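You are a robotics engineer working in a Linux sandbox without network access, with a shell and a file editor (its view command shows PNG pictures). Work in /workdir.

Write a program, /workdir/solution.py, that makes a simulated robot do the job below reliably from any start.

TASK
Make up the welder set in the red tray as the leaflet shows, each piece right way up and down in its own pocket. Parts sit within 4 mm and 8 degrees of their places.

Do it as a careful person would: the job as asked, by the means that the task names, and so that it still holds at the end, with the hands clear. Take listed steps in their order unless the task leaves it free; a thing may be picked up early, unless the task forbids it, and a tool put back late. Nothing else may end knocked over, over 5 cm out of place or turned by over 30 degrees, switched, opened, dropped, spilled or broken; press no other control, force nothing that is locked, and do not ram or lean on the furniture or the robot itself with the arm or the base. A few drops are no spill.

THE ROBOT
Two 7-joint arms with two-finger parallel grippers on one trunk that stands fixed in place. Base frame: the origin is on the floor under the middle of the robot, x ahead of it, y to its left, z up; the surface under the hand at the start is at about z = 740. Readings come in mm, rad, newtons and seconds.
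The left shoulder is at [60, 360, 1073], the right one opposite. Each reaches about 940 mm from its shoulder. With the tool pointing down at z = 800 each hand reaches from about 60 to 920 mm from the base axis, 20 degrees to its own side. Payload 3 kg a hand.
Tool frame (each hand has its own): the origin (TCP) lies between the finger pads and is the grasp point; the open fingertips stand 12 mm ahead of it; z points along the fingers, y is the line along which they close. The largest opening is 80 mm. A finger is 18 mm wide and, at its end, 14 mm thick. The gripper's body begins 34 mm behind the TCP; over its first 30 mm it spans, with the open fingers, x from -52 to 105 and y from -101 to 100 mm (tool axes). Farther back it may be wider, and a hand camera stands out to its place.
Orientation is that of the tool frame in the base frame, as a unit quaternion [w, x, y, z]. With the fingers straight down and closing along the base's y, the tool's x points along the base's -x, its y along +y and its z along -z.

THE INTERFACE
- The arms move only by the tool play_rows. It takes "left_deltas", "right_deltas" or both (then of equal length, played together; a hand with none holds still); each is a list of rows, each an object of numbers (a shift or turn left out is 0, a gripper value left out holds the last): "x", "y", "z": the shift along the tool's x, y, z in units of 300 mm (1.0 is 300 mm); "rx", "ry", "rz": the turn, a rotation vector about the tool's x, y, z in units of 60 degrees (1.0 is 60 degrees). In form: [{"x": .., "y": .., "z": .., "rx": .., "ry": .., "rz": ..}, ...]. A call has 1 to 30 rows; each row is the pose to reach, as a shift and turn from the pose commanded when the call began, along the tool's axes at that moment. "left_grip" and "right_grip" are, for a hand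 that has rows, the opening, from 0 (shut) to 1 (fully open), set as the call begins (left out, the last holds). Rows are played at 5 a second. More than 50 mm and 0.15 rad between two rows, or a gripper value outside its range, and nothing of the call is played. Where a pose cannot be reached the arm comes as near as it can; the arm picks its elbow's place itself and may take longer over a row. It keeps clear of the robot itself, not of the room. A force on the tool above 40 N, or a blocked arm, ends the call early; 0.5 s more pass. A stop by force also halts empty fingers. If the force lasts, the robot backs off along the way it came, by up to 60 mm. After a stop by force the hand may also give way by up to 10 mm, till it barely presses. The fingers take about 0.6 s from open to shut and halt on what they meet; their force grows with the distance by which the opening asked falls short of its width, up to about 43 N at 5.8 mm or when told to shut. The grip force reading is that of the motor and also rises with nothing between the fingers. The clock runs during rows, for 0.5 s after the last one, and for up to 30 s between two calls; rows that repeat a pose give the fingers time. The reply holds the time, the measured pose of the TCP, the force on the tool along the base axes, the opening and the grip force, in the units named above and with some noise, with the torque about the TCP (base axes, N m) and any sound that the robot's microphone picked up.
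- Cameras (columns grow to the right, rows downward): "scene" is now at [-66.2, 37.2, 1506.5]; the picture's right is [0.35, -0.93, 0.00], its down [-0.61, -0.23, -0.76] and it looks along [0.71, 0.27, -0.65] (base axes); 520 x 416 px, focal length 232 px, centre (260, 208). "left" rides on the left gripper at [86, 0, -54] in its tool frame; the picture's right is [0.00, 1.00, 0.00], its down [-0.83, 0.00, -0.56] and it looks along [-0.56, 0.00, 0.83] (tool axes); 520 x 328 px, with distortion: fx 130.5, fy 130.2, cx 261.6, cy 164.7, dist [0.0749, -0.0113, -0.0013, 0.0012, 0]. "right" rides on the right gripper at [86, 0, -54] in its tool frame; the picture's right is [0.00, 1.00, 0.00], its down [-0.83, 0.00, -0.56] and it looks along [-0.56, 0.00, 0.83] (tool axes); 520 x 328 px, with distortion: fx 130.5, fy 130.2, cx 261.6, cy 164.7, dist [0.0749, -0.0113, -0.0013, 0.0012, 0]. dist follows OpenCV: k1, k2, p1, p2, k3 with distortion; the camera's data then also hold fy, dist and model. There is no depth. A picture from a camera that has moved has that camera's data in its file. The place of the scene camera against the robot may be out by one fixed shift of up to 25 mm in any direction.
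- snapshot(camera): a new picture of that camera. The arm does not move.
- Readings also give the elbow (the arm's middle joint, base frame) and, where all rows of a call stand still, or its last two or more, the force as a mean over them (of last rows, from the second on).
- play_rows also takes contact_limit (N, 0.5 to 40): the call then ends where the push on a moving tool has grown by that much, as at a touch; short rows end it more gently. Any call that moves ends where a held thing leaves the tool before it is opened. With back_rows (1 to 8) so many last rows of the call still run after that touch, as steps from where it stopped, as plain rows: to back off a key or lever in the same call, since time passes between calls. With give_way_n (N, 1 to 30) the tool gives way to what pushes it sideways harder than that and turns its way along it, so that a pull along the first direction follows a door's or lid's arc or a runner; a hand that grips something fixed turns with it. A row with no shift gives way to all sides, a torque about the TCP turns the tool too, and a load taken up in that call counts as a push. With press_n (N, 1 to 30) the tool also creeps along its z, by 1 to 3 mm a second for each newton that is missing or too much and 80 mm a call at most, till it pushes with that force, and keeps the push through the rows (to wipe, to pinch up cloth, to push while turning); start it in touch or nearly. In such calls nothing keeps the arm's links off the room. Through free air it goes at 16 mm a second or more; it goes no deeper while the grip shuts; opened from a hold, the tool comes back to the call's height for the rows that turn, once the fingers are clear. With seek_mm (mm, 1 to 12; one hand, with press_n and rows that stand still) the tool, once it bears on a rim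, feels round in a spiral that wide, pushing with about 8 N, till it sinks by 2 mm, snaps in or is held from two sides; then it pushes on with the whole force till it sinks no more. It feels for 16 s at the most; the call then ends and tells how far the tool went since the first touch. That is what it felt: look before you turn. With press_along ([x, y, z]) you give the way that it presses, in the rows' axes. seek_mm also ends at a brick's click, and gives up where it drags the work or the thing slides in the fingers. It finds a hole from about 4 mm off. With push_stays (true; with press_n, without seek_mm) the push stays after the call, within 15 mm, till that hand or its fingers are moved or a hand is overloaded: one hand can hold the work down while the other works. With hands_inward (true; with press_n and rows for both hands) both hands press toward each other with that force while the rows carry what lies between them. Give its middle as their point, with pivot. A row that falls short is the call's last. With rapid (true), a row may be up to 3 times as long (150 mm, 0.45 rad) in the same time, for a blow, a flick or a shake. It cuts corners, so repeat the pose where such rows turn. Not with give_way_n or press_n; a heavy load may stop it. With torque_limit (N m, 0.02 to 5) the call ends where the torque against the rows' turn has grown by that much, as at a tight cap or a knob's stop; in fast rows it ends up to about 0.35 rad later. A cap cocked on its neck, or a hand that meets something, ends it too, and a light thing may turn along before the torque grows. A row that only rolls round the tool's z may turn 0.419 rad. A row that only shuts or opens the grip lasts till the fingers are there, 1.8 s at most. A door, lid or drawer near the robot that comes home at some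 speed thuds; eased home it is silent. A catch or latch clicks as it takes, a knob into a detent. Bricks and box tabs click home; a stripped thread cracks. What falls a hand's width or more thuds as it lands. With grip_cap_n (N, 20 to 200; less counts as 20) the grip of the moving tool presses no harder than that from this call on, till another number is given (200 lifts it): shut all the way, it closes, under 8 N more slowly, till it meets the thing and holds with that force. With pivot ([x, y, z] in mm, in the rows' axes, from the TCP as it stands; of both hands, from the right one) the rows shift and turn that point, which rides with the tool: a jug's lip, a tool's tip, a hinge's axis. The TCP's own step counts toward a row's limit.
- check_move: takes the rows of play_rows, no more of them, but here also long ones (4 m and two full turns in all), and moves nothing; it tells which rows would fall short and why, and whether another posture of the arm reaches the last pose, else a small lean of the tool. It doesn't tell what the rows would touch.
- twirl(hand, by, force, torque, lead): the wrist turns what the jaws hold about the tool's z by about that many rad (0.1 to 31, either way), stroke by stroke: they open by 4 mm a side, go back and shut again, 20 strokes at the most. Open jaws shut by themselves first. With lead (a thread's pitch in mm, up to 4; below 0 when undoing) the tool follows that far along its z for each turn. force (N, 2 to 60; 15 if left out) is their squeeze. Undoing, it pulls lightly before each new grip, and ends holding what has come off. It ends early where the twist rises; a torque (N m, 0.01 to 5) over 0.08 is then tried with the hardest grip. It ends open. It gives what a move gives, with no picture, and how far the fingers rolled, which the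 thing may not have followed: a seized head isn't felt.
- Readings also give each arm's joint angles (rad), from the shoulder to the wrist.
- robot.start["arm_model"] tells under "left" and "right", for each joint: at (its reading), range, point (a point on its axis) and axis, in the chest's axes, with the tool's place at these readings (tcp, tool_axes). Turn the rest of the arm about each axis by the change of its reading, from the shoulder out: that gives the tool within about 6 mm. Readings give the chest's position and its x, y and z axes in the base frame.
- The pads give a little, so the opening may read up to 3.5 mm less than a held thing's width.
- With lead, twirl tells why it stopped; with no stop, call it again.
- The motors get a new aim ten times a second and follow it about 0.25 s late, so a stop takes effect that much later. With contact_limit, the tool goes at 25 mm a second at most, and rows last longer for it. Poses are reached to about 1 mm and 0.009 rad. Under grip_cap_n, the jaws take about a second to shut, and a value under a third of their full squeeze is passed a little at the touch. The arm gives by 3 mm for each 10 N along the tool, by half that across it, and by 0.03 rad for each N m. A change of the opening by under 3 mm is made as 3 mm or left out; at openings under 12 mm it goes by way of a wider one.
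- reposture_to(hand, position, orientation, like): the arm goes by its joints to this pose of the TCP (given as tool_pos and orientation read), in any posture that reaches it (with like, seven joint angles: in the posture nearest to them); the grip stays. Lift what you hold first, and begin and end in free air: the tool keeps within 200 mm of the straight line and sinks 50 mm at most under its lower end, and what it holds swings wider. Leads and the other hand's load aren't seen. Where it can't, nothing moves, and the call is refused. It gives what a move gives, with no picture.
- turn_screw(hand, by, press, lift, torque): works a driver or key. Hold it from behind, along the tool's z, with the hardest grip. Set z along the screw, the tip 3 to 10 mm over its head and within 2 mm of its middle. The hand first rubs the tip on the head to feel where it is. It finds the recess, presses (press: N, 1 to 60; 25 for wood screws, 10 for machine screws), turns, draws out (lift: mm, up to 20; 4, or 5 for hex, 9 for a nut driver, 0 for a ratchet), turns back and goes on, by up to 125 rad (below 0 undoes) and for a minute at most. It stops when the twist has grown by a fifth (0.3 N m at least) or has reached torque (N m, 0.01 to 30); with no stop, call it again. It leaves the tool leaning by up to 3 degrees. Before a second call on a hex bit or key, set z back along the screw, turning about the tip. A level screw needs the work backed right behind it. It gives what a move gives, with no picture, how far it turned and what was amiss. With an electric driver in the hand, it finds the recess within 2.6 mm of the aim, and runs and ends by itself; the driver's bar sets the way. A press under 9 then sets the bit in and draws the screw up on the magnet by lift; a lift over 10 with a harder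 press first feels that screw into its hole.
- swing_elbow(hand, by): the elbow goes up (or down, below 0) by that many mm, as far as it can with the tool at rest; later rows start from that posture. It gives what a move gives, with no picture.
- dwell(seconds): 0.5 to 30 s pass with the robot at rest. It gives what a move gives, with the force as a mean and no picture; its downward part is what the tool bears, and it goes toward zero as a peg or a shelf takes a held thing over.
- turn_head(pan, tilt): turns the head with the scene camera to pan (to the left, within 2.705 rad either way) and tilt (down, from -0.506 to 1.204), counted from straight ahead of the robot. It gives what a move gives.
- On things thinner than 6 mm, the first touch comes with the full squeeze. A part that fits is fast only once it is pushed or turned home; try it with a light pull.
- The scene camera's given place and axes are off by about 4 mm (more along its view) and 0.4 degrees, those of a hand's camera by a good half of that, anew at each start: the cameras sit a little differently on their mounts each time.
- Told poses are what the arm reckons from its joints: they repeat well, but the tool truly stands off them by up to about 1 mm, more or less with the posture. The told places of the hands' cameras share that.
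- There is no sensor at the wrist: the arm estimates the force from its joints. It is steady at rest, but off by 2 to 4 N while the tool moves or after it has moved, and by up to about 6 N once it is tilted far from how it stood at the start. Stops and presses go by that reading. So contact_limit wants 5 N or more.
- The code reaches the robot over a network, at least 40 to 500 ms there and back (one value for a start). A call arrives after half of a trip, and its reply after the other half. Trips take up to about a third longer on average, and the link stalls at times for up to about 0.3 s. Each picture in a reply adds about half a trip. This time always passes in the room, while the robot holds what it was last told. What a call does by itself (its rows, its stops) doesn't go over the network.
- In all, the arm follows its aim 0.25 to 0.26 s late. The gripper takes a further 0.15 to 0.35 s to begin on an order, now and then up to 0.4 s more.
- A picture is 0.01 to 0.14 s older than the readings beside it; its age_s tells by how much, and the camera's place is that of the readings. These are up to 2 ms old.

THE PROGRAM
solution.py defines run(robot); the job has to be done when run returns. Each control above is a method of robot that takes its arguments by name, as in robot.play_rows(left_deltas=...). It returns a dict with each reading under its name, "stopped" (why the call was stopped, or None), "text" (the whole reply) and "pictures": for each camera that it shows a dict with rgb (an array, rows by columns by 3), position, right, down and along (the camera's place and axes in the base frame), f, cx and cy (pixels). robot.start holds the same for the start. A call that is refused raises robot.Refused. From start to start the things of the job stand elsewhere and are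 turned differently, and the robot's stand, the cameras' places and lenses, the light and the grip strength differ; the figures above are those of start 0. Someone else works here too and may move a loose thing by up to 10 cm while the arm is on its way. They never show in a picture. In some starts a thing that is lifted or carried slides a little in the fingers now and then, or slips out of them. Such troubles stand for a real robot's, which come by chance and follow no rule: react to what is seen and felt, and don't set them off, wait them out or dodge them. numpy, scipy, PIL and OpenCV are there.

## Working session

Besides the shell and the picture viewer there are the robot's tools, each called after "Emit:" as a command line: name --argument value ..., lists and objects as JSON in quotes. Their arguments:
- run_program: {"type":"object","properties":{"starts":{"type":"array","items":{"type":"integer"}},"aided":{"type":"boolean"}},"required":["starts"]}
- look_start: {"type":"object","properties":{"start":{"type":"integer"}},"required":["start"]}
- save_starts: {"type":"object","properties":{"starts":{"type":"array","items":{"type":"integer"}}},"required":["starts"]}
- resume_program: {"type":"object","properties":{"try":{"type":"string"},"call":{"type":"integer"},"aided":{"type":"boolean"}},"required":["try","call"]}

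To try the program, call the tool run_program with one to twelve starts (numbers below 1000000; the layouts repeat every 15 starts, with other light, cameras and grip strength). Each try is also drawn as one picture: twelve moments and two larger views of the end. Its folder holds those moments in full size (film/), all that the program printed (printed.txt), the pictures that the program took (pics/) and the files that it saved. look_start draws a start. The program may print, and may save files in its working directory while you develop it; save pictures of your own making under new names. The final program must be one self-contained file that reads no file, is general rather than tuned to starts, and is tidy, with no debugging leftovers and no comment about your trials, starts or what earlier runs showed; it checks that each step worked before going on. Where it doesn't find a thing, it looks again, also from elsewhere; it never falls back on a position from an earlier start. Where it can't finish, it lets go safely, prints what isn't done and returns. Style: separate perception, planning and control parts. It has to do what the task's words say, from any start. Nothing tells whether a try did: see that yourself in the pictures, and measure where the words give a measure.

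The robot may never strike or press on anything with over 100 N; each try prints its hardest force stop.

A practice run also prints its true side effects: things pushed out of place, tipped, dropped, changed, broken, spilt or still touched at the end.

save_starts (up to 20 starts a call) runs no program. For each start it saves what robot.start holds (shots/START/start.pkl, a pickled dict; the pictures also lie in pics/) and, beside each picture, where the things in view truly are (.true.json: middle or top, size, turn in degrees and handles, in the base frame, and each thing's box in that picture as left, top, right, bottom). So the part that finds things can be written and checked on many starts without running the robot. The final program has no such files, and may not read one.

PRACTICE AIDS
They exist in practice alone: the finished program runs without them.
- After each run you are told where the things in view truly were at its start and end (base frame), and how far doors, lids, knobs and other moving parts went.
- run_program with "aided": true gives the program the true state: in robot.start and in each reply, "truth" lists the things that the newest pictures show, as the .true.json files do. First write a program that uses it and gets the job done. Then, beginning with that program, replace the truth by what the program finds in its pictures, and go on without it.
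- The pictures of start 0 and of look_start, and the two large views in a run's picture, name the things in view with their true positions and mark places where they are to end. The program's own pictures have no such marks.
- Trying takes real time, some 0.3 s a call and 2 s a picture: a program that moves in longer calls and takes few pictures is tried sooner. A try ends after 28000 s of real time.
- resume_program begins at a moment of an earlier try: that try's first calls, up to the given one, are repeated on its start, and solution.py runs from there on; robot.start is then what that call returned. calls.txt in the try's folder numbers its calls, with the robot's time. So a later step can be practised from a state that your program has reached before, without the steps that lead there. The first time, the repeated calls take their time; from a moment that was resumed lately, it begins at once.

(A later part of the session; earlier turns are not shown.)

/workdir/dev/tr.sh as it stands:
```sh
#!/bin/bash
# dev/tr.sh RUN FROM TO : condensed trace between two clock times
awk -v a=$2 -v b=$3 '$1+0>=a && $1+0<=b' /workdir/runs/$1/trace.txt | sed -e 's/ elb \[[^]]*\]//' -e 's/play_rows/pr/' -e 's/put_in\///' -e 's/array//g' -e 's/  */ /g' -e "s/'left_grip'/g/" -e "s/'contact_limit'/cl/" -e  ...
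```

Emit:
run_program --starts '[1,2,5,6,7,8,9,10,11,12,13,14]' --aided true

```text
start 1: the program ran to its end; ended at 1001 s after 517 calls; force stops 0; side effects: none; picture: runs/013_start1/film.png
truly, at the start (base frame, mm): moulded set tray middle [627.0, 384.0, 752.0], turned -88.0 degrees; twenty millimetre socket die middle [385.0, 115.0, 754.0], turned -64.0 degrees; twenty millimetre spigot die middle [682.0, 157.0, 755.0], turned 177.0 degrees; twenty-five millimetre socket die middle [414.0, 505.0, 755.0], turned -95.0 degrees; twenty-five millimetre spigot die middle [753.0, 109.0, 756.0], turned -71.0 degrees; thirty-two millimetre socket die middle [425.0, 326.0, 756.0], turned -114.0 degrees; thirty-two millimetre spigot die middle [594.0, 94.0, 757.0], turned 169.0 degrees; forty millimetre socket die middle [380.0, 241.0, 758.0], turned -68.0 degrees; forty millimetre spigot die middle [879.0, 110.0, 759.0], turned -114.0 degrees; tested pipe welder middle [615.0, 663.0, 768.0], turned 1.0 degrees; welder stand middle [627.0, 820.0, 759.0], turned -165.0 degrees; wax marker middle [454.0, 884.0, 748.0], turned 71.0 degrees; round tape measure middle [315.0, 543.0, 751.0], turned -56.0 degrees; ceramic spacer middle [500.0, -45.0, 752.0], turned -90.0 degrees; ceramic spacer middle [552.0, -45.0, 752.0], turned -90.0 degrees; short spacer middle [605.0, -30.0, 747.0], turned -90.0 degrees
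truly, at the end (base frame, mm): moulded set tray middle [627.0, 384.0, 752.0], turned -88.0 degrees; twenty millimetre socket die middle [596.0, 517.0, 766.0], turned -62.0 degrees; twenty millimetre spigot die middle [536.0, 516.0, 769.0], turned -177.0 degrees; twenty-five millimetre socket die middle [598.0, 464.0, 767.0], turned -98.0 degrees; twenty-five millimetre spigot die middle [537.0, 461.0, 770.0], turned -68.0 degrees; thirty-two millimetre socket die middle [600.0, 401.0, 768.0], turned -114.0 degrees; thirty-two millimetre spigot die middle [539.0, 400.0, 771.0], turned 169.0 degrees; forty millimetre socket die middle [603.0, 331.0, 770.0], turned -72.0 degrees; forty millimetre spigot die middle [542.0, 329.0, 773.0], turned -108.0 degrees; tested pipe welder middle [686.0, 386.0, 776.0], turned -88.0 degrees; welder stand middle [569.0, 271.0, 769.0], turned -88.0 degrees; wax marker middle [571.0, 234.0, 765.0], turned 92.0 degrees; round tape measure middle [652.0, 493.0, 765.0], turned -58.0 degrees; leaflet middle [878.0, 426.0, 873.0], turned -89.0 degrees; mounting flange middle [515.0, -605.0, 747.0], turned -90.0 degrees; short spacer middle [605.0, -30.0, 747.0], turned -90.0 degrees
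255 40 mm spigot die: the fingers did not shut on it as they should.
300 40 mm spigot die: the fingers did not shut on it as they should.
344 40 mm spigot die: the fingers did not shut on it as they should.
390 40 mm spigot die: the fingers did not shut on it as they should.
437 40 mm spigot die: the fingers did not shut on it as they should.
483 40 mm spigot die: the fingers did not shut on it as they should.
529 40 mm spigot die: the fingers did not shut on it as they should.
574 40 mm spigot die: the fingers did not shut on it as they should.
618 40 mm spigot die: the fingers did not shut on it as they should.
662 40 mm spigot die: the fingers did not shut on it as they should.
738 wax marker: it does not seem to be down in its pocket.
837 40 mm spigot die: the fingers did not shut on it as they should.
882 40 mm spigot die: the fingers did not shut on it as they should.
926 40 mm spigot die: the fingers did not shut on it as they should.
1001 The welder set is made up.

start 2: the program ran to its end; ended at 519 s after 305 calls; force stops 0; side effects: none; picture: runs/013_start2/film.png
truly, at the start (base frame, mm): moulded set tray middle [485.0, 498.0, 752.0], turned -167.0 degrees; twenty millimetre socket die middle [471.0, 162.0, 754.0], turned 108.0 degrees; twenty millimetre spigot die middle [520.0, 276.0, 755.0], turned -7.0 degrees; twenty-five millimetre socket die middle [377.0, 85.0, 755.0], turned 15.0 degrees; twenty-five millimetre spigot die middle [672.0, 106.0, 756.0], turned 18.0 degrees; thirty-two millimetre socket die middle [369.0, 177.0, 756.0], turned -74.0 degrees; thirty-two millimetre spigot die middle [596.0, 255.0, 757.0], turned -119.0 degrees; forty millimetre socket die middle [692.0, 188.0, 758.0], turned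 -30.0 degrees; forty millimetre spigot die middle [562.0, 120.0, 759.0], turned -86.0 degrees; tested pipe welder middle [565.0, 778.0, 768.0], turned -11.0 degrees; welder stand middle [551.0, 963.0, 759.0], turned -42.0 degrees; wax marker middle [675.0, 928.0, 748.0], turned -3.0 degrees; round tape measure middle [303.0, 781.0, 751.0], turned 58.0 degrees; cartridge heater middle [675.0, -44.0, 776.0], turned -90.0 degrees; ceramic spacer middle [552.0, 5.0, 752.0], turned -90.0 degrees; short spacer middle [605.0, 20.0, 747.0], turned -90.0 degrees
truly, at the end (base frame, mm): moulded set tray middle [483.0, 497.0, 752.0], turned -167.0 degrees; twenty millimetre socket die middle [608.0, 553.0, 766.0], turned 107.0 degrees; twenty millimetre spigot die middle [595.0, 610.0, 769.0], turned -14.0 degrees; twenty-five millimetre socket die middle [556.0, 541.0, 767.0], turned 21.0 degrees; twenty-five millimetre spigot die middle [543.0, 600.0, 770.0], turned 11.0 degrees; thirty-two millimetre socket die middle [495.0, 528.0, 768.0], turned -75.0 degrees; thirty-two millimetre spigot die middle [482.0, 586.0, 771.0], turned -113.0 degrees; forty millimetre socket die middle [427.0, 513.0, 770.0], turned -27.0 degrees; forty millimetre spigot die middle [413.0, 571.0, 773.0], turned -87.0 degrees; tested pipe welder middle [495.0, 438.0, 776.0], turned -166.0 degrees; welder stand middle [361.0, 534.0, 769.0], turned -168.0 degrees; wax marker middle [325.0, 525.0, 765.0], turned 12.0 degrees; round tape measure middle [595.0, 493.0, 765.0], turned 58.0 degrees; leaflet middle [834.0, 503.0, 873.0], turned -90.0 degrees; mounting flange middle [515.0, -555.0, 747.0], turned -90.0 degrees
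106 25 mm socket die: something has been moved.
382 wax marker: it does not seem to be down in its pocket.
519 The welder set is made up.

start 5: the program ran to its end; ended at 519 s after 259 calls; force stops 0; side effects: none; picture: runs/013_start5/film.png
truly, at the start (base frame, mm): moulded set tray middle [619.0, 361.0, 752.0], turned -84.0 degrees; twenty millimetre socket die middle [584.0, 94.0, 754.0], turned 68.0 degrees; twenty millimetre spigot die middle [415.0, 227.0, 755.0], turned 131.0 degrees; twenty-five millimetre socket die middle [355.0, 313.0, 755.0], turned 121.0 degrees; twenty-five millimetre spigot die middle [833.0, 76.0, 756.0], turned 101.0 degrees; thirty-two millimetre socket die middle [600.0, 27.0, 756.0], turned 105.0 degrees; thirty-two millimetre spigot die middle [452.0, 71.0, 757.0], turned 113.0 degrees; forty millimetre socket die middle [694.0, 141.0, 758.0], turned 0.0 degrees; forty millimetre spigot die middle [710.0, 67.0, 759.0], turned -20.0 degrees; tested pipe welder middle [609.0, 631.0, 768.0], turned 7.0 degrees; welder stand middle [576.0, 778.0, 759.0], turned -28.0 degrees; wax marker middle [712.0, 787.0, 748.0], turned 151.0 degrees; round tape measure middle [382.0, 577.0, 751.0], turned 118.0 degrees; short spacer middle [605.0, -80.0, 747.0], turned -90.0 degrees; short spacer middle [657.0, -80.0, 747.0], turned -90.0 degrees; cartridge heater middle [675.0, -144.0, 776.0], turned -90.0 degrees
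truly, at the end (base frame, mm): moulded set tray middle [619.0, 361.0, 752.0], turned -84.0 degrees; twenty millimetre socket die middle [577.0, 491.0, 766.0], turned 69.0 degrees; twenty millimetre spigot die middle [517.0, 485.0, 769.0], turned 132.0 degrees; twenty-five millimetre socket die middle [583.0, 438.0, 767.0], turned 112.0 degrees; twenty-five millimetre spigot die middle [523.0, 431.0, 770.0], turned 114.0 degrees; thirty-two millimetre socket die middle [591.0, 376.0, 768.0], turned 101.0 degrees; thirty-two millimetre spigot die middle [530.0, 369.0, 771.0], turned 119.0 degrees; forty millimetre socket die middle [598.0, 307.0, 770.0], turned 0.0 degrees; forty millimetre spigot die middle [538.0, 300.0, 773.0], turned -24.0 degrees; tested pipe welder middle [678.0, 367.0, 776.0], turned -84.0 degrees; welder stand middle [569.0, 243.0, 769.0], turned -84.0 degrees; wax marker middle [574.0, 206.0, 765.0], turned 96.0 degrees; round tape measure middle [635.0, 471.0, 765.0], turned 118.0 degrees; leaflet middle [874.0, 370.0, 873.0], turned -90.0 degrees; mounting flange middle [515.0, -655.0, 747.0], turned -90.0 degrees; heat shield middle [510.0, -225.0, 747.0], turned -90.0 degrees
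404 wax marker: it does not seem to be down in its pocket.
518 The welder set is made up.

start 6: the program ran to its end; ended at 492 s after 285 calls; force stops 0; side effects: none; picture: runs/013_start6/film.png
truly, at the start (base frame, mm): moulded set tray middle [485.0, 375.0, 752.0], turned 161.0 degrees; twenty millimetre socket die middle [401.0, 129.0, 754.0], turned 33.0 degrees; twenty millimetre spigot die middle [659.0, -18.0, 755.0], turned 123.0 degrees; twenty-five millimetre socket die middle [369.0, 45.0, 755.0], turned 45.0 degrees; twenty-five millimetre spigot die middle [769.0, 96.0, 756.0], turned 147.0 degrees; thirty-two millimetre socket die middle [756.0, -35.0, 756.0], turned -26.0 degrees; thirty-two millimetre spigot die middle [515.0, 146.0, 757.0], turned -49.0 degrees; forty millimetre socket die middle [531.0, 69.0, 758.0], turned -151.0 degrees; forty millimetre spigot die middle [701.0, 97.0, 759.0], turned -171.0 degrees; tested pipe welder middle [548.0, 665.0, 768.0], turned 1.0 degrees; welder stand middle [811.0, 759.0, 759.0], turned -152.0 degrees; wax marker middle [696.0, 791.0, 748.0], turned 0.0 degrees; round tape measure middle [566.0, 796.0, 751.0], turned 96.0 degrees; ceramic spacer middle [500.0, -95.0, 752.0], turned -90.0 degrees; ceramic spacer middle [552.0, -95.0, 752.0], turned -90.0 degrees; short spacer middle [605.0, -80.0, 747.0], turned -90.0 degrees
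truly, at the end (base frame, mm): moulded set tray middle [486.0, 375.0, 752.0], turned 161.0 degrees; twenty millimetre socket die middle [621.0, 358.0, 766.0], turned 28.0 degrees; twenty millimetre spigot die middle [641.0, 414.0, 769.0], turned 117.0 degrees; twenty-five millimetre socket die middle [570.0, 375.0, 767.0], turned 49.0 degrees; twenty-five millimetre spigot die middle [589.0, 431.0, 770.0], turned 142.0 degrees; thirty-two millimetre socket die middle [512.0, 395.0, 768.0], turned 2.0 degrees; thirty-two millimetre spigot die middle [532.0, 452.0, 771.0], turned -54.0 degrees; forty millimetre socket die middle [445.0, 419.0, 770.0], turned -156.0 degrees; forty millimetre spigot die middle [466.0, 475.0, 773.0], turned -168.0 degrees; tested pipe welder middle [467.0, 320.0, 776.0], turned 161.0 degrees; welder stand middle [400.0, 471.0, 769.0], turned 161.0 degrees; wax marker middle [366.0, 483.0, 765.0], turned -19.0 degrees; round tape measure middle [577.0, 313.0, 765.0], turned 96.0 degrees; leaflet middle [844.0, 360.0, 873.0], turned -90.0 degrees; mounting flange middle [515.0, -655.0, 747.0], turned -90.0 degrees; heat shield middle [510.0, -225.0, 747.0], turned -90.0 degrees
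360 wax marker: it does not seem to be down in its pocket.
492 The welder set is made up.

start 7: the program ran to its end; ended at 572 s after 313 calls; force stops 0; side effects: none; picture: runs/013_start7/film.png
truly, at the start (base frame, mm): moulded set tray middle [540.0, 411.0, 752.0], turned -170.0 degrees; twenty millimetre socket die middle [555.0, 134.0, 754.0], turned 141.0 degrees; twenty millimetre spigot die middle [613.0, 36.0, 755.0], turned -142.0 degrees; twenty-five millimetre socket die middle [625.0, 151.0, 755.0], turned -14.0 degrees; twenty-five millimetre spigot die middle [347.0, 152.0, 756.0], turned -111.0 degrees; thirty-two millimetre socket die middle [715.0, -11.0, 756.0], turned 125.0 degrees; thirty-two millimetre spigot die middle [519.0, -46.0, 757.0], turned 21.0 degrees; forty millimetre socket die middle [865.0, 62.0, 758.0], turned 4.0 degrees; forty millimetre spigot die middle [552.0, 215.0, 759.0], turned -165.0 degrees; tested pipe welder middle [711.0, 773.0, 768.0], turned -101.0 degrees; welder stand middle [293.0, 671.0, 759.0], turned -21.0 degrees; wax marker middle [425.0, 738.0, 748.0], turned -120.0 degrees; round tape measure middle [291.0, 510.0, 751.0], turned -165.0 degrees; ceramic spacer middle [500.0, -95.0, 752.0], turned -90.0 degrees; ceramic spacer middle [552.0, -95.0, 752.0], turned -90.0 degrees; short spacer middle [605.0, -80.0, 747.0], turned -90.0 degrees
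truly, at the end (base frame, mm): moulded set tray middle [540.0, 411.0, 752.0], turned -170.0 degrees; twenty millimetre socket die middle [667.0, 462.0, 766.0], turned 151.0 degrees; twenty millimetre spigot die middle [656.0, 521.0, 769.0], turned -148.0 degrees; twenty-five millimetre socket die middle [614.0, 452.0, 767.0], turned -12.0 degrees; twenty-five millimetre spigot die middle [604.0, 511.0, 770.0], turned -104.0 degrees; thirty-two millimetre socket die middle [553.0, 441.0, 768.0], turned 129.0 degrees; thirty-two millimetre spigot die middle [542.0, 500.0, 771.0], turned 14.0 degrees; forty millimetre socket die middle [484.0, 428.0, 770.0], turned 12.0 degrees; forty millimetre spigot die middle [473.0, 488.0, 773.0], turned -166.0 degrees; tested pipe welder middle [550.0, 352.0, 776.0], turned -170.0 degrees; welder stand middle [419.0, 452.0, 769.0], turned 10.0 degrees; wax marker middle [382.0, 446.0, 765.0], turned -170.0 degrees; round tape measure middle [651.0, 402.0, 765.0], turned 106.0 degrees; leaflet middle [861.0, 350.0, 873.0], turned -92.0 degrees; mounting flange middle [515.0, -655.0, 747.0], turned -90.0 degrees; heat shield middle [510.0, -225.0, 747.0], turned -90.0 degrees
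148 32 mm socket die: it slipped out of the fingers.
296 32 mm spigot die: something has been moved.
421 wax marker: it does not seem to be down in its pocket.
494 pipe welder: it slipped out of the fingers.
572 The welder set is made up.

start 8: the program ran to its end; ended at 558 s after 309 calls; force stops 0; side effects: none; picture: runs/013_start8/film.png
truly, at the start (base frame, mm): moulded set tray middle [654.0, 424.0, 752.0], turned -87.0 degrees; twenty millimetre socket die middle [720.0, 112.0, 754.0], turned -171.0 degrees; twenty millimetre spigot die middle [705.0, 15.0, 755.0], turned 116.0 degrees; twenty-five millimetre socket die middle [574.0, 88.0, 755.0], turned 118.0 degrees; twenty-five millimetre spigot die middle [853.0, 113.0, 756.0], turned 129.0 degrees; thirty-two millimetre socket die middle [565.0, 177.0, 756.0], turned -101.0 degrees; thirty-two millimetre spigot die middle [646.0, 148.0, 757.0], turned -20.0 degrees; forty millimetre socket die middle [372.0, 294.0, 758.0], turned 110.0 degrees; forty millimetre spigot die middle [784.0, 157.0, 759.0], turned 27.0 degrees; tested pipe welder middle [647.0, 668.0, 768.0], turned 2.0 degrees; welder stand middle [630.0, 866.0, 759.0], turned 91.0 degrees; wax marker middle [866.0, 724.0, 748.0], turned -87.0 degrees; round tape measure middle [348.0, 603.0, 751.0], turned 48.0 degrees; short spacer middle [655.0, -30.0, 747.0], turned -90.0 degrees; cartridge heater middle [725.0, -94.0, 776.0], turned -90.0 degrees; ceramic spacer middle [602.0, -45.0, 752.0], turned -90.0 degrees
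truly, at the end (base frame, mm): moulded set tray middle [654.0, 424.0, 752.0], turned -87.0 degrees; twenty millimetre socket die middle [619.0, 556.0, 766.0], turned -178.0 degrees; twenty millimetre spigot die middle [558.0, 553.0, 769.0], turned 112.0 degrees; twenty-five millimetre socket die middle [622.0, 502.0, 767.0], turned 115.0 degrees; twenty-five millimetre spigot die middle [561.0, 499.0, 770.0], turned 158.0 degrees; thirty-two millimetre socket die middle [625.0, 440.0, 768.0], turned -99.0 degrees; thirty-two millimetre spigot die middle [566.0, 436.0, 771.0], turned -25.0 degrees; forty millimetre socket die middle [629.0, 371.0, 770.0], turned 104.0 degrees; forty millimetre spigot die middle [569.0, 367.0, 773.0], turned 26.0 degrees; tested pipe welder middle [712.0, 427.0, 776.0], turned -87.0 degrees; welder stand middle [598.0, 308.0, 769.0], turned 93.0 degrees; wax marker middle [601.0, 272.0, 765.0], turned -87.0 degrees; round tape measure middle [675.0, 534.0, 765.0], turned 54.0 degrees; leaflet middle [924.0, 420.0, 873.0], turned -90.0 degrees; mounting flange middle [565.0, -605.0, 747.0], turned -90.0 degrees
124 25 mm socket die: it slipped out of the fingers.
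273 25 mm spigot die: it slipped out of the fingers.
558 The welder set is made up.

start 9: the program ran to its end; ended at 471 s after 280 calls; force stops 0; side effects: none; picture: runs/013_start9/film.png
truly, at the start (base frame, mm): moulded set tray middle [600.0, 412.0, 752.0], turned -92.0 degrees; twenty millimetre socket die middle [707.0, 198.0, 754.0], turned 171.0 degrees; twenty millimetre spigot die middle [809.0, 73.0, 755.0], turned -139.0 degrees; twenty-five millimetre socket die middle [677.0, 135.0, 755.0], turned -69.0 degrees; twenty-five millimetre spigot die middle [518.0, 107.0, 756.0], turned 131.0 degrees; thirty-two millimetre socket die middle [323.0, 52.0, 756.0], turned 125.0 degrees; thirty-two millimetre spigot die middle [427.0, 62.0, 757.0], turned -122.0 degrees; forty millimetre socket die middle [404.0, 261.0, 758.0], turned -176.0 degrees; forty millimetre spigot die middle [573.0, 198.0, 759.0], turned -94.0 degrees; tested pipe welder middle [607.0, 655.0, 768.0], turned -3.0 degrees; welder stand middle [573.0, 846.0, 759.0], turned 14.0 degrees; wax marker middle [762.0, 827.0, 748.0], turned -51.0 degrees; round tape measure middle [309.0, 489.0, 751.0], turned -94.0 degrees; cartridge heater middle [675.0, -94.0, 776.0], turned -90.0 degrees; ceramic spacer middle [552.0, -45.0, 752.0], turned -90.0 degrees; short spacer middle [605.0, -30.0, 747.0], turned -90.0 degrees
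truly, at the end (base frame, mm): moulded set tray middle [600.0, 412.0, 752.0], turned -92.0 degrees; twenty millimetre socket die middle [576.0, 548.0, 766.0], turned 171.0 degrees; twenty millimetre spigot die middle [517.0, 549.0, 769.0], turned -78.0 degrees; twenty-five millimetre socket die middle [575.0, 493.0, 767.0], turned -71.0 degrees; twenty-five millimetre spigot die middle [514.0, 495.0, 770.0], turned 131.0 degrees; thirty-two millimetre socket die middle [573.0, 431.0, 768.0], turned 127.0 degrees; thirty-two millimetre spigot die middle [512.0, 433.0, 771.0], turned -129.0 degrees; forty millimetre socket die middle [571.0, 361.0, 770.0], turned -169.0 degrees; forty millimetre spigot die middle [511.0, 362.0, 773.0], turned -107.0 degrees; tested pipe welder middle [659.0, 411.0, 776.0], turned -91.0 degrees; welder stand middle [535.0, 302.0, 769.0], turned 88.0 degrees; wax marker middle [534.0, 266.0, 765.0], turned -92.0 degrees; round tape measure middle [631.0, 519.0, 765.0], turned -104.0 degrees; leaflet middle [868.0, 415.0, 873.0], turned -91.0 degrees; mounting flange middle [515.0, -605.0, 747.0], turned -90.0 degrees
383 wax marker: it does not seem to be down in its pocket.
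471 The welder set is made up.

start 10: the program ran to its end; ended at 590 s after 278 calls; force stops 0; side effects: none; picture: runs/013_start10/film.png
truly, at the start (base frame, mm): moulded set tray middle [627.0, 347.0, 752.0], turned -93.0 degrees; twenty millimetre socket die middle [294.0, 96.0, 754.0], turned -34.0 degrees; twenty millimetre spigot die middle [495.0, 17.0, 755.0], turned 73.0 degrees; twenty-five millimetre socket die middle [410.0, 102.0, 755.0], turned 172.0 degrees; twenty-five millimetre spigot die middle [424.0, 208.0, 756.0], turned 74.0 degrees; thirty-two millimetre socket die middle [681.0, 115.0, 756.0], turned 16.0 degrees; thirty-two millimetre spigot die middle [537.0, 76.0, 757.0], turned 10.0 degrees; forty millimetre socket die middle [853.0, 18.0, 758.0], turned -142.0 degrees; forty millimetre spigot die middle [622.0, 5.0, 759.0], turned 123.0 degrees; tested pipe welder middle [606.0, 600.0, 768.0], turned 1.0 degrees; welder stand middle [799.0, 705.0, 759.0], turned -77.0 degrees; wax marker middle [495.0, 733.0, 748.0], turned -28.0 degrees; round tape measure middle [400.0, 614.0, 751.0], turned -8.0 degrees; ceramic spacer middle [500.0, -95.0, 752.0], turned -90.0 degrees; ceramic spacer middle [552.0, -95.0, 752.0], turned -90.0 degrees; short spacer middle [605.0, -80.0, 747.0], turned -90.0 degrees
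truly, at the end (base frame, mm): moulded set tray middle [627.0, 347.0, 752.0], turned -93.0 degrees; twenty millimetre socket die middle [607.0, 483.0, 766.0], turned -31.0 degrees; twenty millimetre spigot die middle [547.0, 485.0, 769.0], turned 74.0 degrees; twenty-five millimetre socket die middle [605.0, 428.0, 767.0], turned 176.0 degrees; twenty-five millimetre spigot die middle [545.0, 431.0, 770.0], turned 74.0 degrees; thirty-two millimetre socket die middle [601.0, 366.0, 768.0], turned 13.0 degrees; thirty-two millimetre spigot die middle [541.0, 370.0, 771.0], turned 17.0 degrees; forty millimetre socket die middle [597.0, 296.0, 770.0], turned -96.0 degrees; forty millimetre spigot die middle [537.0, 300.0, 773.0], turned 116.0 degrees; tested pipe welder middle [687.0, 344.0, 776.0], turned -93.0 degrees; welder stand middle [559.0, 239.0, 769.0], turned -93.0 degrees; wax marker middle [557.0, 202.0, 765.0], turned -93.0 degrees; round tape measure middle [661.0, 453.0, 765.0], turned -1.0 degrees; leaflet middle [875.0, 398.0, 873.0], turned -91.0 degrees; mounting flange middle [515.0, -655.0, 747.0], turned -90.0 degrees; heat shield middle [510.0, -225.0, 747.0], turned -90.0 degrees
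91 20 mm socket die: something has been moved.
589 The welder set is made up.

start 11: the program ran to its end; ended at 566 s after 283 calls; force stops 0; side effects: none; picture: runs/013_start11/film.png
truly, at the start (base frame, mm): moulded set tray middle [627.0, 346.0, 752.0], turned -93.0 degrees; twenty millimetre socket die middle [664.0, 116.0, 754.0], turned 104.0 degrees; twenty millimetre spigot die middle [351.0, 151.0, 755.0], turned -34.0 degrees; twenty-five millimetre socket die middle [520.0, 39.0, 755.0], turned 33.0 degrees; twenty-five millimetre spigot die middle [775.0, 108.0, 756.0], turned 153.0 degrees; thirty-two millimetre socket die middle [780.0, -11.0, 756.0], turned 134.0 degrees; thirty-two millimetre spigot die middle [448.0, 194.0, 757.0], turned -28.0 degrees; forty millimetre socket die middle [533.0, -43.0, 758.0], turned 5.0 degrees; forty millimetre spigot die middle [411.0, 105.0, 759.0], turned -95.0 degrees; tested pipe welder middle [598.0, 619.0, 768.0], turned -179.0 degrees; welder stand middle [520.0, 829.0, 759.0], turned 17.0 degrees; wax marker middle [781.0, 809.0, 748.0], turned 4.0 degrees; round tape measure middle [398.0, 445.0, 751.0], turned -149.0 degrees; short spacer middle [605.0, -80.0, 747.0], turned -90.0 degrees; ceramic spacer middle [552.0, -95.0, 752.0], turned -90.0 degrees; short spacer middle [657.0, -80.0, 747.0], turned -90.0 degrees
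truly, at the end (base frame, mm): moulded set tray middle [624.0, 344.0, 752.0], turned -93.0 degrees; twenty millimetre socket die middle [605.0, 480.0, 766.0], turned 108.0 degrees; twenty millimetre spigot die middle [545.0, 484.0, 769.0], turned -37.0 degrees; twenty-five millimetre socket die middle [602.0, 426.0, 767.0], turned 26.0 degrees; twenty-five millimetre spigot die middle [542.0, 430.0, 770.0], turned 155.0 degrees; thirty-two millimetre socket die middle [598.0, 364.0, 768.0], turned 177.0 degrees; thirty-two millimetre spigot die middle [538.0, 368.0, 771.0], turned -32.0 degrees; forty millimetre socket die middle [594.0, 294.0, 770.0], turned 0.0 degrees; forty millimetre spigot die middle [534.0, 298.0, 773.0], turned -93.0 degrees; tested pipe welder middle [684.0, 340.0, 776.0], turned -93.0 degrees; welder stand middle [556.0, 235.0, 769.0], turned 87.0 degrees; wax marker middle [553.0, 200.0, 765.0], turned -94.0 degrees; round tape measure middle [658.0, 451.0, 765.0], turned -150.0 degrees; leaflet middle [879.0, 359.0, 873.0], turned -90.0 degrees; mounting flange middle [515.0, -655.0, 747.0], turned -90.0 degrees; short spacer middle [605.0, -80.0, 747.0], turned -90.0 degrees
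455 wax marker: it does not seem to be down in its pocket.
565 The welder set is made up.

start 12: the program ran to its end; ended at 647 s after 347 calls; force stops 0; side effects: none; picture: runs/013_start12/film.png
truly, at the start (base frame, mm): moulded set tray middle [620.0, 366.0, 752.0], turned -93.0 degrees; twenty millimetre socket die middle [806.0, 70.0, 754.0], turned -109.0 degrees; twenty millimetre spigot die middle [423.0, 186.0, 755.0], turned 167.0 degrees; twenty-five millimetre socket die middle [452.0, 16.0, 755.0], turned -80.0 degrees; twenty-five millimetre spigot die middle [694.0, 2.0, 756.0], turned 69.0 degrees; thirty-two millimetre socket die middle [316.0, 279.0, 756.0], turned -125.0 degrees; thirty-two millimetre spigot die middle [481.0, 156.0, 757.0], turned 11.0 degrees; forty millimetre socket die middle [702.0, 112.0, 758.0], turned 46.0 degrees; forty millimetre spigot die middle [597.0, 104.0, 759.0], turned 41.0 degrees; tested pipe welder middle [599.0, 640.0, 768.0], turned 1.0 degrees; welder stand middle [672.0, 866.0, 759.0], turned -93.0 degrees; wax marker middle [774.0, 798.0, 748.0], turned -147.0 degrees; round tape measure middle [607.0, 788.0, 751.0], turned 32.0 degrees; short spacer middle [605.0, -80.0, 747.0], turned -90.0 degrees; ceramic spacer middle [552.0, -95.0, 752.0], turned -90.0 degrees; cartridge heater middle [675.0, -144.0, 776.0], turned -90.0 degrees
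truly, at the end (base frame, mm): moulded set tray middle [620.0, 366.0, 752.0], turned -93.0 degrees; twenty millimetre socket die middle [600.0, 502.0, 766.0], turned -92.0 degrees; twenty millimetre spigot die middle [540.0, 505.0, 769.0], turned 164.0 degrees; twenty-five millimetre socket die middle [597.0, 448.0, 767.0], turned -87.0 degrees; twenty-five millimetre spigot die middle [538.0, 451.0, 770.0], turned 75.0 degrees; thirty-two millimetre socket die middle [594.0, 386.0, 768.0], turned -153.0 degrees; thirty-two millimetre spigot die middle [533.0, 389.0, 771.0], turned 9.0 degrees; forty millimetre socket die middle [590.0, 316.0, 770.0], turned 48.0 degrees; forty millimetre spigot die middle [530.0, 319.0, 773.0], turned 35.0 degrees; tested pipe welder middle [678.0, 361.0, 776.0], turned -93.0 degrees; welder stand middle [551.0, 258.0, 769.0], turned -93.0 degrees; wax marker middle [550.0, 220.0, 765.0], turned 87.0 degrees; round tape measure middle [654.0, 472.0, 765.0], turned 40.0 degrees; leaflet middle [874.0, 380.0, 873.0], turned -91.0 degrees; mounting flange middle [515.0, -655.0, 747.0], turned -90.0 degrees; heat shield middle [510.0, -225.0, 747.0], turned -90.0 degrees
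313 25 mm spigot die: it does not go into its pocket.
424 tape measure: it slipped out of the fingers.
542 wax marker: it does not seem to be down in its pocket.
646 The welder set is made up.

start 13: the program ran to its end; ended at 457 s after 251 calls; force stops 0; side effects: none; picture: runs/013_start13/film.png
truly, at the start (base frame, mm): moulded set tray middle [555.0, 380.0, 752.0], turned -86.0 degrees; twenty millimetre socket die middle [719.0, -38.0, 754.0], turned -110.0 degrees; twenty millimetre spigot die middle [329.0, 269.0, 755.0], turned 1.0 degrees; twenty-five millimetre socket die middle [678.0, 150.0, 755.0], turned -149.0 degrees; twenty-five millimetre spigot die middle [599.0, -27.0, 756.0], turned -67.0 degrees; thirty-two millimetre socket die middle [653.0, 46.0, 756.0], turned 163.0 degrees; thirty-two millimetre spigot die middle [448.0, 63.0, 757.0], turned -127.0 degrees; forty millimetre socket die middle [443.0, -24.0, 758.0], turned -87.0 degrees; forty millimetre spigot die middle [527.0, 93.0, 759.0], turned 41.0 degrees; tested pipe welder middle [620.0, 630.0, 768.0], turned 0.0 degrees; welder stand middle [533.0, 798.0, 759.0], turned 163.0 degrees; wax marker middle [666.0, 768.0, 748.0], turned 36.0 degrees; round tape measure middle [401.0, 647.0, 751.0], turned 126.0 degrees; ceramic spacer middle [500.0, -95.0, 752.0], turned -90.0 degrees; ceramic spacer middle [552.0, -95.0, 752.0], turned -90.0 degrees; short spacer middle [605.0, -80.0, 747.0], turned -90.0 degrees
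truly, at the end (base frame, mm): moulded set tray middle [555.0, 380.0, 752.0], turned -86.0 degrees; twenty millimetre socket die middle [517.0, 512.0, 766.0], turned -107.0 degrees; twenty millimetre spigot die middle [457.0, 507.0, 769.0], turned 5.0 degrees; twenty-five millimetre socket die middle [521.0, 458.0, 767.0], turned -145.0 degrees; twenty-five millimetre spigot die middle [462.0, 453.0, 770.0], turned -65.0 degrees; thirty-two millimetre socket die middle [527.0, 396.0, 768.0], turned 162.0 degrees; thirty-two millimetre spigot die middle [466.0, 391.0, 771.0], turned -124.0 degrees; forty millimetre socket die middle [532.0, 326.0, 770.0], turned -92.0 degrees; forty millimetre spigot die middle [471.0, 322.0, 773.0], turned 43.0 degrees; tested pipe welder middle [614.0, 384.0, 776.0], turned -85.0 degrees; welder stand middle [502.0, 263.0, 769.0], turned 94.0 degrees; wax marker middle [505.0, 226.0, 765.0], turned 94.0 degrees; round tape measure middle [574.0, 490.0, 765.0], turned 132.0 degrees; leaflet middle [879.0, 343.0, 873.0], turned -90.0 degrees; mounting flange middle [515.0, -655.0, 747.0], turned -90.0 degrees; heat shield middle [510.0, -225.0, 747.0], turned -90.0 degrees
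457 The welder set is made up.

start 14: the program ran to its end; ended at 1176 s after 610 calls; force stops 0; side effects: none; picture: runs/013_start14/film.png
truly, at the start (base frame, mm): moulded set tray middle [577.0, 388.0, 752.0], turned -91.0 degrees; twenty millimetre socket die middle [660.0, 89.0, 754.0], turned 72.0 degrees; twenty millimetre spigot die middle [710.0, 9.0, 755.0], turned 107.0 degrees; twenty-five millimetre socket die middle [585.0, 135.0, 755.0], turned -76.0 degrees; twenty-five millimetre spigot die middle [516.0, 186.0, 756.0], turned 74.0 degrees; thirty-two millimetre socket die middle [809.0, 56.0, 756.0], turned 10.0 degrees; thirty-two millimetre spigot die middle [631.0, 24.0, 757.0], turned 76.0 degrees; forty millimetre socket die middle [328.0, 331.0, 758.0], turned 49.0 degrees; forty millimetre spigot die middle [734.0, 96.0, 759.0], turned -87.0 degrees; tested pipe welder middle [731.0, 684.0, 768.0], turned 177.0 degrees; welder stand middle [827.0, 784.0, 759.0], turned -89.0 degrees; wax marker middle [563.0, 785.0, 748.0], turned 75.0 degrees; round tape measure middle [397.0, 709.0, 751.0], turned 142.0 degrees; mounting flange middle [515.0, -655.0, 747.0], turned -90.0 degrees; large heating plate middle [585.0, -225.0, 805.0], turned -90.0 degrees; heat shield middle [510.0, -225.0, 747.0], turned -90.0 degrees
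truly, at the end (base frame, mm): moulded set tray middle [571.0, 452.0, 752.0], turned -90.0 degrees; twenty millimetre socket die middle [543.0, 586.0, 766.0], turned -17.0 degrees; twenty millimetre spigot die middle [483.0, 587.0, 769.0], turned 114.0 degrees; twenty-five millimetre socket die middle [544.0, 532.0, 767.0], turned -73.0 degrees; twenty-five millimetre spigot die middle [483.0, 532.0, 770.0], turned 77.0 degrees; thirty-two millimetre socket die middle [544.0, 469.0, 768.0], turned 39.0 degrees; thirty-two millimetre spigot die middle [485.0, 470.0, 771.0], turned 68.0 degrees; forty millimetre socket die middle [545.0, 401.0, 770.0], turned 22.0 degrees; forty millimetre spigot die middle [484.0, 400.0, 773.0], turned -90.0 degrees; tested pipe welder middle [630.0, 451.0, 776.0], turned -90.0 degrees; welder stand middle [511.0, 340.0, 769.0], turned -90.0 degrees; wax marker middle [510.0, 303.0, 765.0], turned 90.0 degrees; round tape measure middle [599.0, 561.0, 765.0], turned 138.0 degrees; leaflet middle [849.0, 372.0, 873.0], turned -84.0 degrees; mounting flange middle [515.0, -655.0, 747.0], turned -90.0 degrees; heat shield middle [510.0, -225.0, 747.0], turned -90.0 degrees
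96 20 mm socket die: the tray is not where it was.
220 20 mm socket die: it is not quite where it was.
241 20 mm socket die: it is not quite where it was.
263 20 mm socket die: it is not quite where it was.
345 20 mm socket die: it is not quite where it was.
404 20 mm socket die: the fingers met something on the way down.
436 20 mm socket die: the fingers met something on the way down.
476 25 mm socket die: the tray is not where it was.
498 25 mm socket die: the tray is not where it was.
522 25 mm socket die: the tray is not where it was.
545 25 mm socket die: the tray is not where it was.
570 25 mm socket die: the tray is not where it was.
595 25 mm socket die: the tray is not where it was.
599 25 mm socket die: it slipped out of the fingers.
665 32 mm socket die: it slipped out of the fingers.
816 32 mm spigot die: it slipped out of the fingers.
857 32 mm spigot die: it slipped out of the fingers.
921 40 mm spigot die: it slipped out of the fingers.
1014 wax marker: it does not seem to be down in its pocket.
1176 The welder set is made up.
```

```bash
cd /workdir; cp -r src dev/src_v1
dev/tr.sh 013_start14 75 260 200
```

```text
 78.6 pr 20 {g: 0.675} [661.2 88.2 811.2] [-114.3 -0.1 -0.1] F [1.0, 1.6, 1.1] o 54.0 
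 83.2 pr 2 {g: 0.675} [661.6 89. 799.2] [-114.3 -0.1 -0.1] F [1.1, 0.1, 1.6] o 54.0 
 84.2 look 10 take/check_piece ([660.0, 89.0, 754.0], 72.0, 0, 'in tool', ([-0.6, -1.4, 45.2]))
 84.2 fit refit ['20 mm socket die'] 0.76 93 [-0.4 0.2 0. ] [ 0. -0. 0.]
 84.2 pr 2 {} [661.7 89. 799.5] [-114.3 -0.1 -0.1] F [1.1, 0.2, 1.5] o 54.0 
 85.3 pr 7 {cl: 8} [661.7 88.6 766.3] [-114.3 -0.1 -0.1] F [0.5, -1.3, 0.3] o 54.0 
 87.2 pr 1 {g: 0.0} [661.4 89. 766.4] [-114.3 -0.1 -0.1] F [1.0, -1.8, 0.2] o 31.2 
 88.9 look 11 take ([661.0, 89.0, 754.0], 73.0, 0, 'in tool', ([-0.1, -0.4, 12.4]))
 88.9 fit refit ['20 mm socket die'] 0.71 66 [ 0.4 -0.2 0. ] [ 0. -0. -0.]
 88.9 pr 3 {} [660.7 88.9 806.2] [-114.3 -0.1 -0.1] F [2.1, -0.5, 0.2] o 31.2 
 90.6 pr 21 {} [551. 523.2 806.6] [-120.4 0.1 -0.1] F [1.3, -1.6, -0.1] o 31.2 
 95.5 look 12 insert/line_up ([551.0, 523.0, 794.0], 66.0, 0, 'in tool', ([-0.2, 0.1, 12.6]))
 95.5 fit refit_tray [] 0.12 415 [-8.3 -5.5 0. ] [-0. -0. -3.3]
 95.5 PRINT 20 mm socket die: the tray is not where it was.
 95.5 pr 7 {} [510.8 630.6 805.5] [-120.3 0.1 -0.1] F [1.8, -1.6, -1.2] o 31.2 
 98.0 pr 15 {cl: 6} [510.4 630.7 790.1] [-120.4 0.1 -0.1] F [1.4, -0.4, -0.1] o 31.2 stopped in row 8 TOUCH; the commanded pose now lies on the row's line, as far along as the tool got
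 100.0 dwell 0 {'seconds': 0.5} [510.4 630.8 790.2] [-120.4 0.1 -0.1] F [1.4, -0.4, -0.1] o 31.2 
 101.1 pr 1 {g: 0.515} [510.5 630.8 790.2] [-119.9 0.1 -0.1] F [1.4, -0.6, 0.1] o 41.2 
 102.3 pr 3 {} [509.8 630.3 823.5] [-119.7 0.1 -0.1] F [2.8, -0.2, -1.8] o 41.2 
 103.5 look 13 get_clear/set_down ([525.0, 650.0, 756.0], 164.0, 90, 'in tool', ([24.7, 3.3, 67.5]))
 103.5 fit refit ['20 mm socket die'] 0.19 80 [-2.3 -0.1 0. ] [-0. 0. -0.]
 103.5 pr 2 {} [510. 630.2 829.9] [-119.7 0.1 -0.1] F [2.0, -0.2, -1.9] o 41.2 
 104.6 pr 4 {g: 1.0} [511.1 630.4 870.3] [-133.7 0. 0.1] F [1.4, 0.7, -1.3] o 80.0 
 106.3 look 14 search/look_around ([525.0, 650.0, 756.0], 164.0, 90, 'in tool', ([ 23.6, -3.6, 114.3]))
 106.3 pr 25 {g: 1.0} [511.3 629.9 870.5] [-19.1 -0. 0.2] F [1.6, 0.4, -1.4] o 80.0 
 112.3 look 15 search/look_around ([525.0, 650.0, 756.0], 164.0, 90, 'in tool', ([ -6.8, 23.6, 114.5]))
 112.3 pr 25 {g: 1.0} [510.9 630.1 869.7] [96.3 0. 0. ] F [1.7, -1.0, 0.9] o 80.0 
 118.4 look 16 search/look_around ([525.0, 650.0, 756.0], 164.0, 90, 'in tool', ([-18.2, -16.2, 113.7]))
 118.4 FOUND {'20 mm socket die': None}
 118.4 pr 4 {g: 1.0} [589.8 660.4 869.7] [94.9 0.3 -0. ] F [0.0, 0.7, 0.3] o 80.0 
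 121.2 look 17 search/look_around ([525.0, 650.0, 756.0], 164.0, 90, 'in tool', ([ 4.8, 64.8, 114.1]))
 121.2 pr 25 {g: 1.0} [589.5 660.7 870. ] [-20.3 0.3 0.2] F [3.0, 0.7, -1.2] o 80.0 
 127.3 look 18 search/look_around ([525.0, 650.0, 756.0], 164.0, 90, 'in tool', ([ 56.4, -33. , 114. ]))
 127.3 pr 25 {g: 1.0} [590. 660.3 870. ] [-135.3 -0. -0. ] F [3.0, -1.4, -0.1] o 80.0 
 133.4 look 19 search/look_around ([525.0, 650.0, 756.0], 164.0, 90, 'in tool', ([-53.5, -38.4, 114. ]))
 133.4 FOUND {'20 mm socket die': None}
 133.4 pr 11 {g: 1.0} [329.9 610.1 870.1] [-121.8 0.1 -0.1] F [2.2, 1.0, -0.8] o 80.0 
 137.7 pr 4 {g: 1.0} [379.7 660. 869.9] [-121.8 0. -0.2] F [-0.8, -0.8, -1.2] o 80.0 
 139.1 look 20 search/look_around ([525.0, 650.0, 756.0], 164.0, 90, 'in tool', ([ 68.5, 128.6, 113.8]))
 139.1 pr 25 {g: 1.0} [379.9 659.2 870.1] [-6.8 0. -0.2] F [0.8, 0.2, 0.7] o 80.0 
 145.2 look 21 search/look_around ([525.0, 650.0, 756.0], 164.0, 90, 'in tool', ([-144.7, 7.9, 114.7]))
 145.2 pr 25 {g: 1.0} [379.7 660.1 869.6] [108.3 0. 0. ] F [2.6, -0.4, 1.4] o 80.0 
 151.3 look 22 search/look_around ([525.0, 650.0, 756.0], 164.0, 90, 'in tool', ([ 55.2, -134.8, 113.6]))
 151.3 FOUND {'20 mm socket die': (([530.2, 663.4, 753.9]), 86)}
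 151.3 PLAN 20 mm socket die 1.4+9.8 False [522.4 641.4 754.1 70.6 0. -6.2] drop 0.0 open 54
 151.3 pr 10 {g: 0.675} [522.4 641.8 805.9] [70.8 -0. -6.2] F [1.9, 1.4, 0.9] o 54.0 
 162.3 pr 2 {g: 0.675} [522. 641.7 803.6] [70.8 0.1 -6.2] F [2.2, 1.9, 1.0] o 54.0 
 163.3 look 23 take/check_piece ([525.0, 650.0, 756.0], 164.0, 90, 'in tool', ([-3.6, -0.2, 48.3]))
 163.3 fit refit ['20 mm socket die'] 0.52 87 [-0.4 2.7 -0. ] [-0. 0. 2.9]
 163.3 pr 2 {} [523.4 643.3 803.9] [73.4 -0. -6.1] F [2.2, 0.7, 0.2] o 54.0 
 164.4 pr 10 {cl: 8} [523.1 644.4 754.3] [73.4 -0. -6.1] F [1.9, -0.2, 1.9] o 54.0 
 166.9 pr 1 {g: 0.0} [523. 644.4 754.3] [73.4 -0. -6.1] F [2.1, -0.3, 1.9] o 31.2 
 168.3 look 24 take ([525.0, 650.0, 756.0], 164.0, 90, 'in tool', ([-6.1, -0.3, -1.1]))
 168.3 fit refit ['20 mm socket die'] 0.15 78 [-0.6 -3.6 0. ] [ 0. -0. 2.7]
 168.3 pr 3 {} [522.9 644.1 782.8] [73.3 -0.1 -6.2] F [0.9, 0.1, 0.2] o 31.2 
 169.9 pr 21 {} [505.3 624.2 784.3] [60.4 0.1 55.7] F [2.0, 9.2, 2.3] o 31.2 
 174.6 pr 2 {} [504.5 622.6 784.6] [60. 0.1 55.9] F [1.7, 12.7, 6.5] o 31.2 
 175.6 pr 8 {cl: 6} [504.7 622.6 784.6] [59.9 0.1 56. ] F [2.3, 3.7, -1.9] o 31.2 stopped in row 3 TOUCH; the commanded pose now lies on the row's line, as far along as the tool got
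 176.7 dwell 0 {'seconds': 0.5} [504.5 622.6 784.5] [59.9 -0. 56. ] F [2.0, 3.1, -2.0] o 31.2 
 177.8 pr 1 {g: 0.515} [504.5 622.6 784.5] [59.9 -0. 56. ] F [2.0, 3.1, -1.6] o 41.2 
 178.7 pr 3 {} [504.2 622.9 827.3] [60. 0.1 55.9] F [2.4, 1.3, -3.1] o 41.2 
 179.9 look 25 set_down ([514.0, 662.0, 754.0], 18.0, 180, 'in tool', ([-82.4, 11. , 9. ]))
 179.9 fit refit ['20 mm socket die'] 0.08 71 [-0.4 8.1 0. ] [0. 0. 5.]
 179.9 pr 20 {g: 1.0} [510.2 631.8 869.4] [95.8 0. 0.2] F [2.3, -0.2, -0.6] o 80.0 
 184.9 look 26 search/look_around ([514.0, 662.0, 754.0], 18.0, 180, 'in tool', ([-30. , -6.9, 115.3]))
 184.9 pr 25 {g: 1.0} [510. 632.2 870.2] [-18.8 -0. 0.1] F [3.7, 0.6, -0.4] o 80.0 
 191.0 look 27 search/look_around ([514.0, 662.0, 754.0], 18.0, 180, 'in tool', ([ 5.6, 29.5, 116.2]))
 191.0 pr 25 {g: 1.0} [509.8 631.8 869.7] [-133.7 0.1 -0. ] F [3.4, 0.3, -0.2] o 80.0 
 197.1 look 28 search/look_around ([514.0, 662.0, 754.0], 18.0, 180, 'in tool', ([ 24.8, -18. , 115.6]))
 197.1 FOUND {'20 mm socket die': (([514.5, 662.4, 767.2]), 179)}
 197.1 PLAN 20 mm socket die 3.2+9.0 False [ 515. 663.5 755.1 -116.7 -0. -14.3] drop 0.0 open 54
 197.1 pr 8 {g: 0.675} [515.2 663.7 801.5] [-116.8 0.1 -14.5] F [2.3, -0.1, 0.1] o 54.0 
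 217.8 swing_elbow 0 {'hand': 'left', 'by': 300} [515.9 663.4 802. ] [-116.8 0.1 -14.3] F [1.9, -0.1, -1.4] o 54.0 
 219.1 pr 2 {g: 0.675} [514.5 663.4 799.7] [-116.7 -0. -14.3] F [1.9, 0.6, -0.5] o 54.0 
 220.1 look 29 take/check_piece ([514.0, 662.0, 754.0], 18.0, 180, 'in tool', ([ 9.8, 0.2, 44.7]))
 220.1 fit refit ['20 mm socket die'] 0.51 65 [-0.5 0.1 -0. ] [ 0. -0. -4.9]
 220.1 PRINT 20 mm socket die: it is not quite where it was.
 220.1 pr 3 {} [514.4 663.3 829.4] [-116.7 -0. -14.3] F [2.0, 1.5, -0.7] o 54.0 
 221.4 PLAN 20 mm socket die 3.3+9.1 False [ 514.7 663.6 755.1 -121.6 0. -14.3] drop 0.0 open 54
 221.4 pr 3 {g: 0.675} [514.2 663.9 799.3] [-121.7 0.1 -14.5] F [1.5, 1.0, -1.2] o 54.0 
 240.7 look 30 take/check_piece ([514.0, 662.0, 754.0], 18.0, 180, 'in tool', ([ 9.7, 0.8, 44.3]))
 240.7 fit refit ['20 mm socket die'] 0.50 65 [-0.1 -0.4 0. ] [ 0. 0. -3.1]
 240.7 PRINT 20 mm socket die: it is not quite where it was.
 240.7 pr 3 {} [513.8 663.8 829.3] [-121.6 0. -14.4] F [2.6, 1.2, -2.6] o 54.0 
 242.0 PLAN 20 mm socket die 3.4+9.1 False [ 514.6 663.1 755.1 -124.7 -0. -14.3] drop 0.0 open 54
 242.0 pr 3 {g: 0.675} [514.2 663. 799.5] [-124.4 -0.1 -14.7] F [1.3, -0.9, -0.2] o 54.0 
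```

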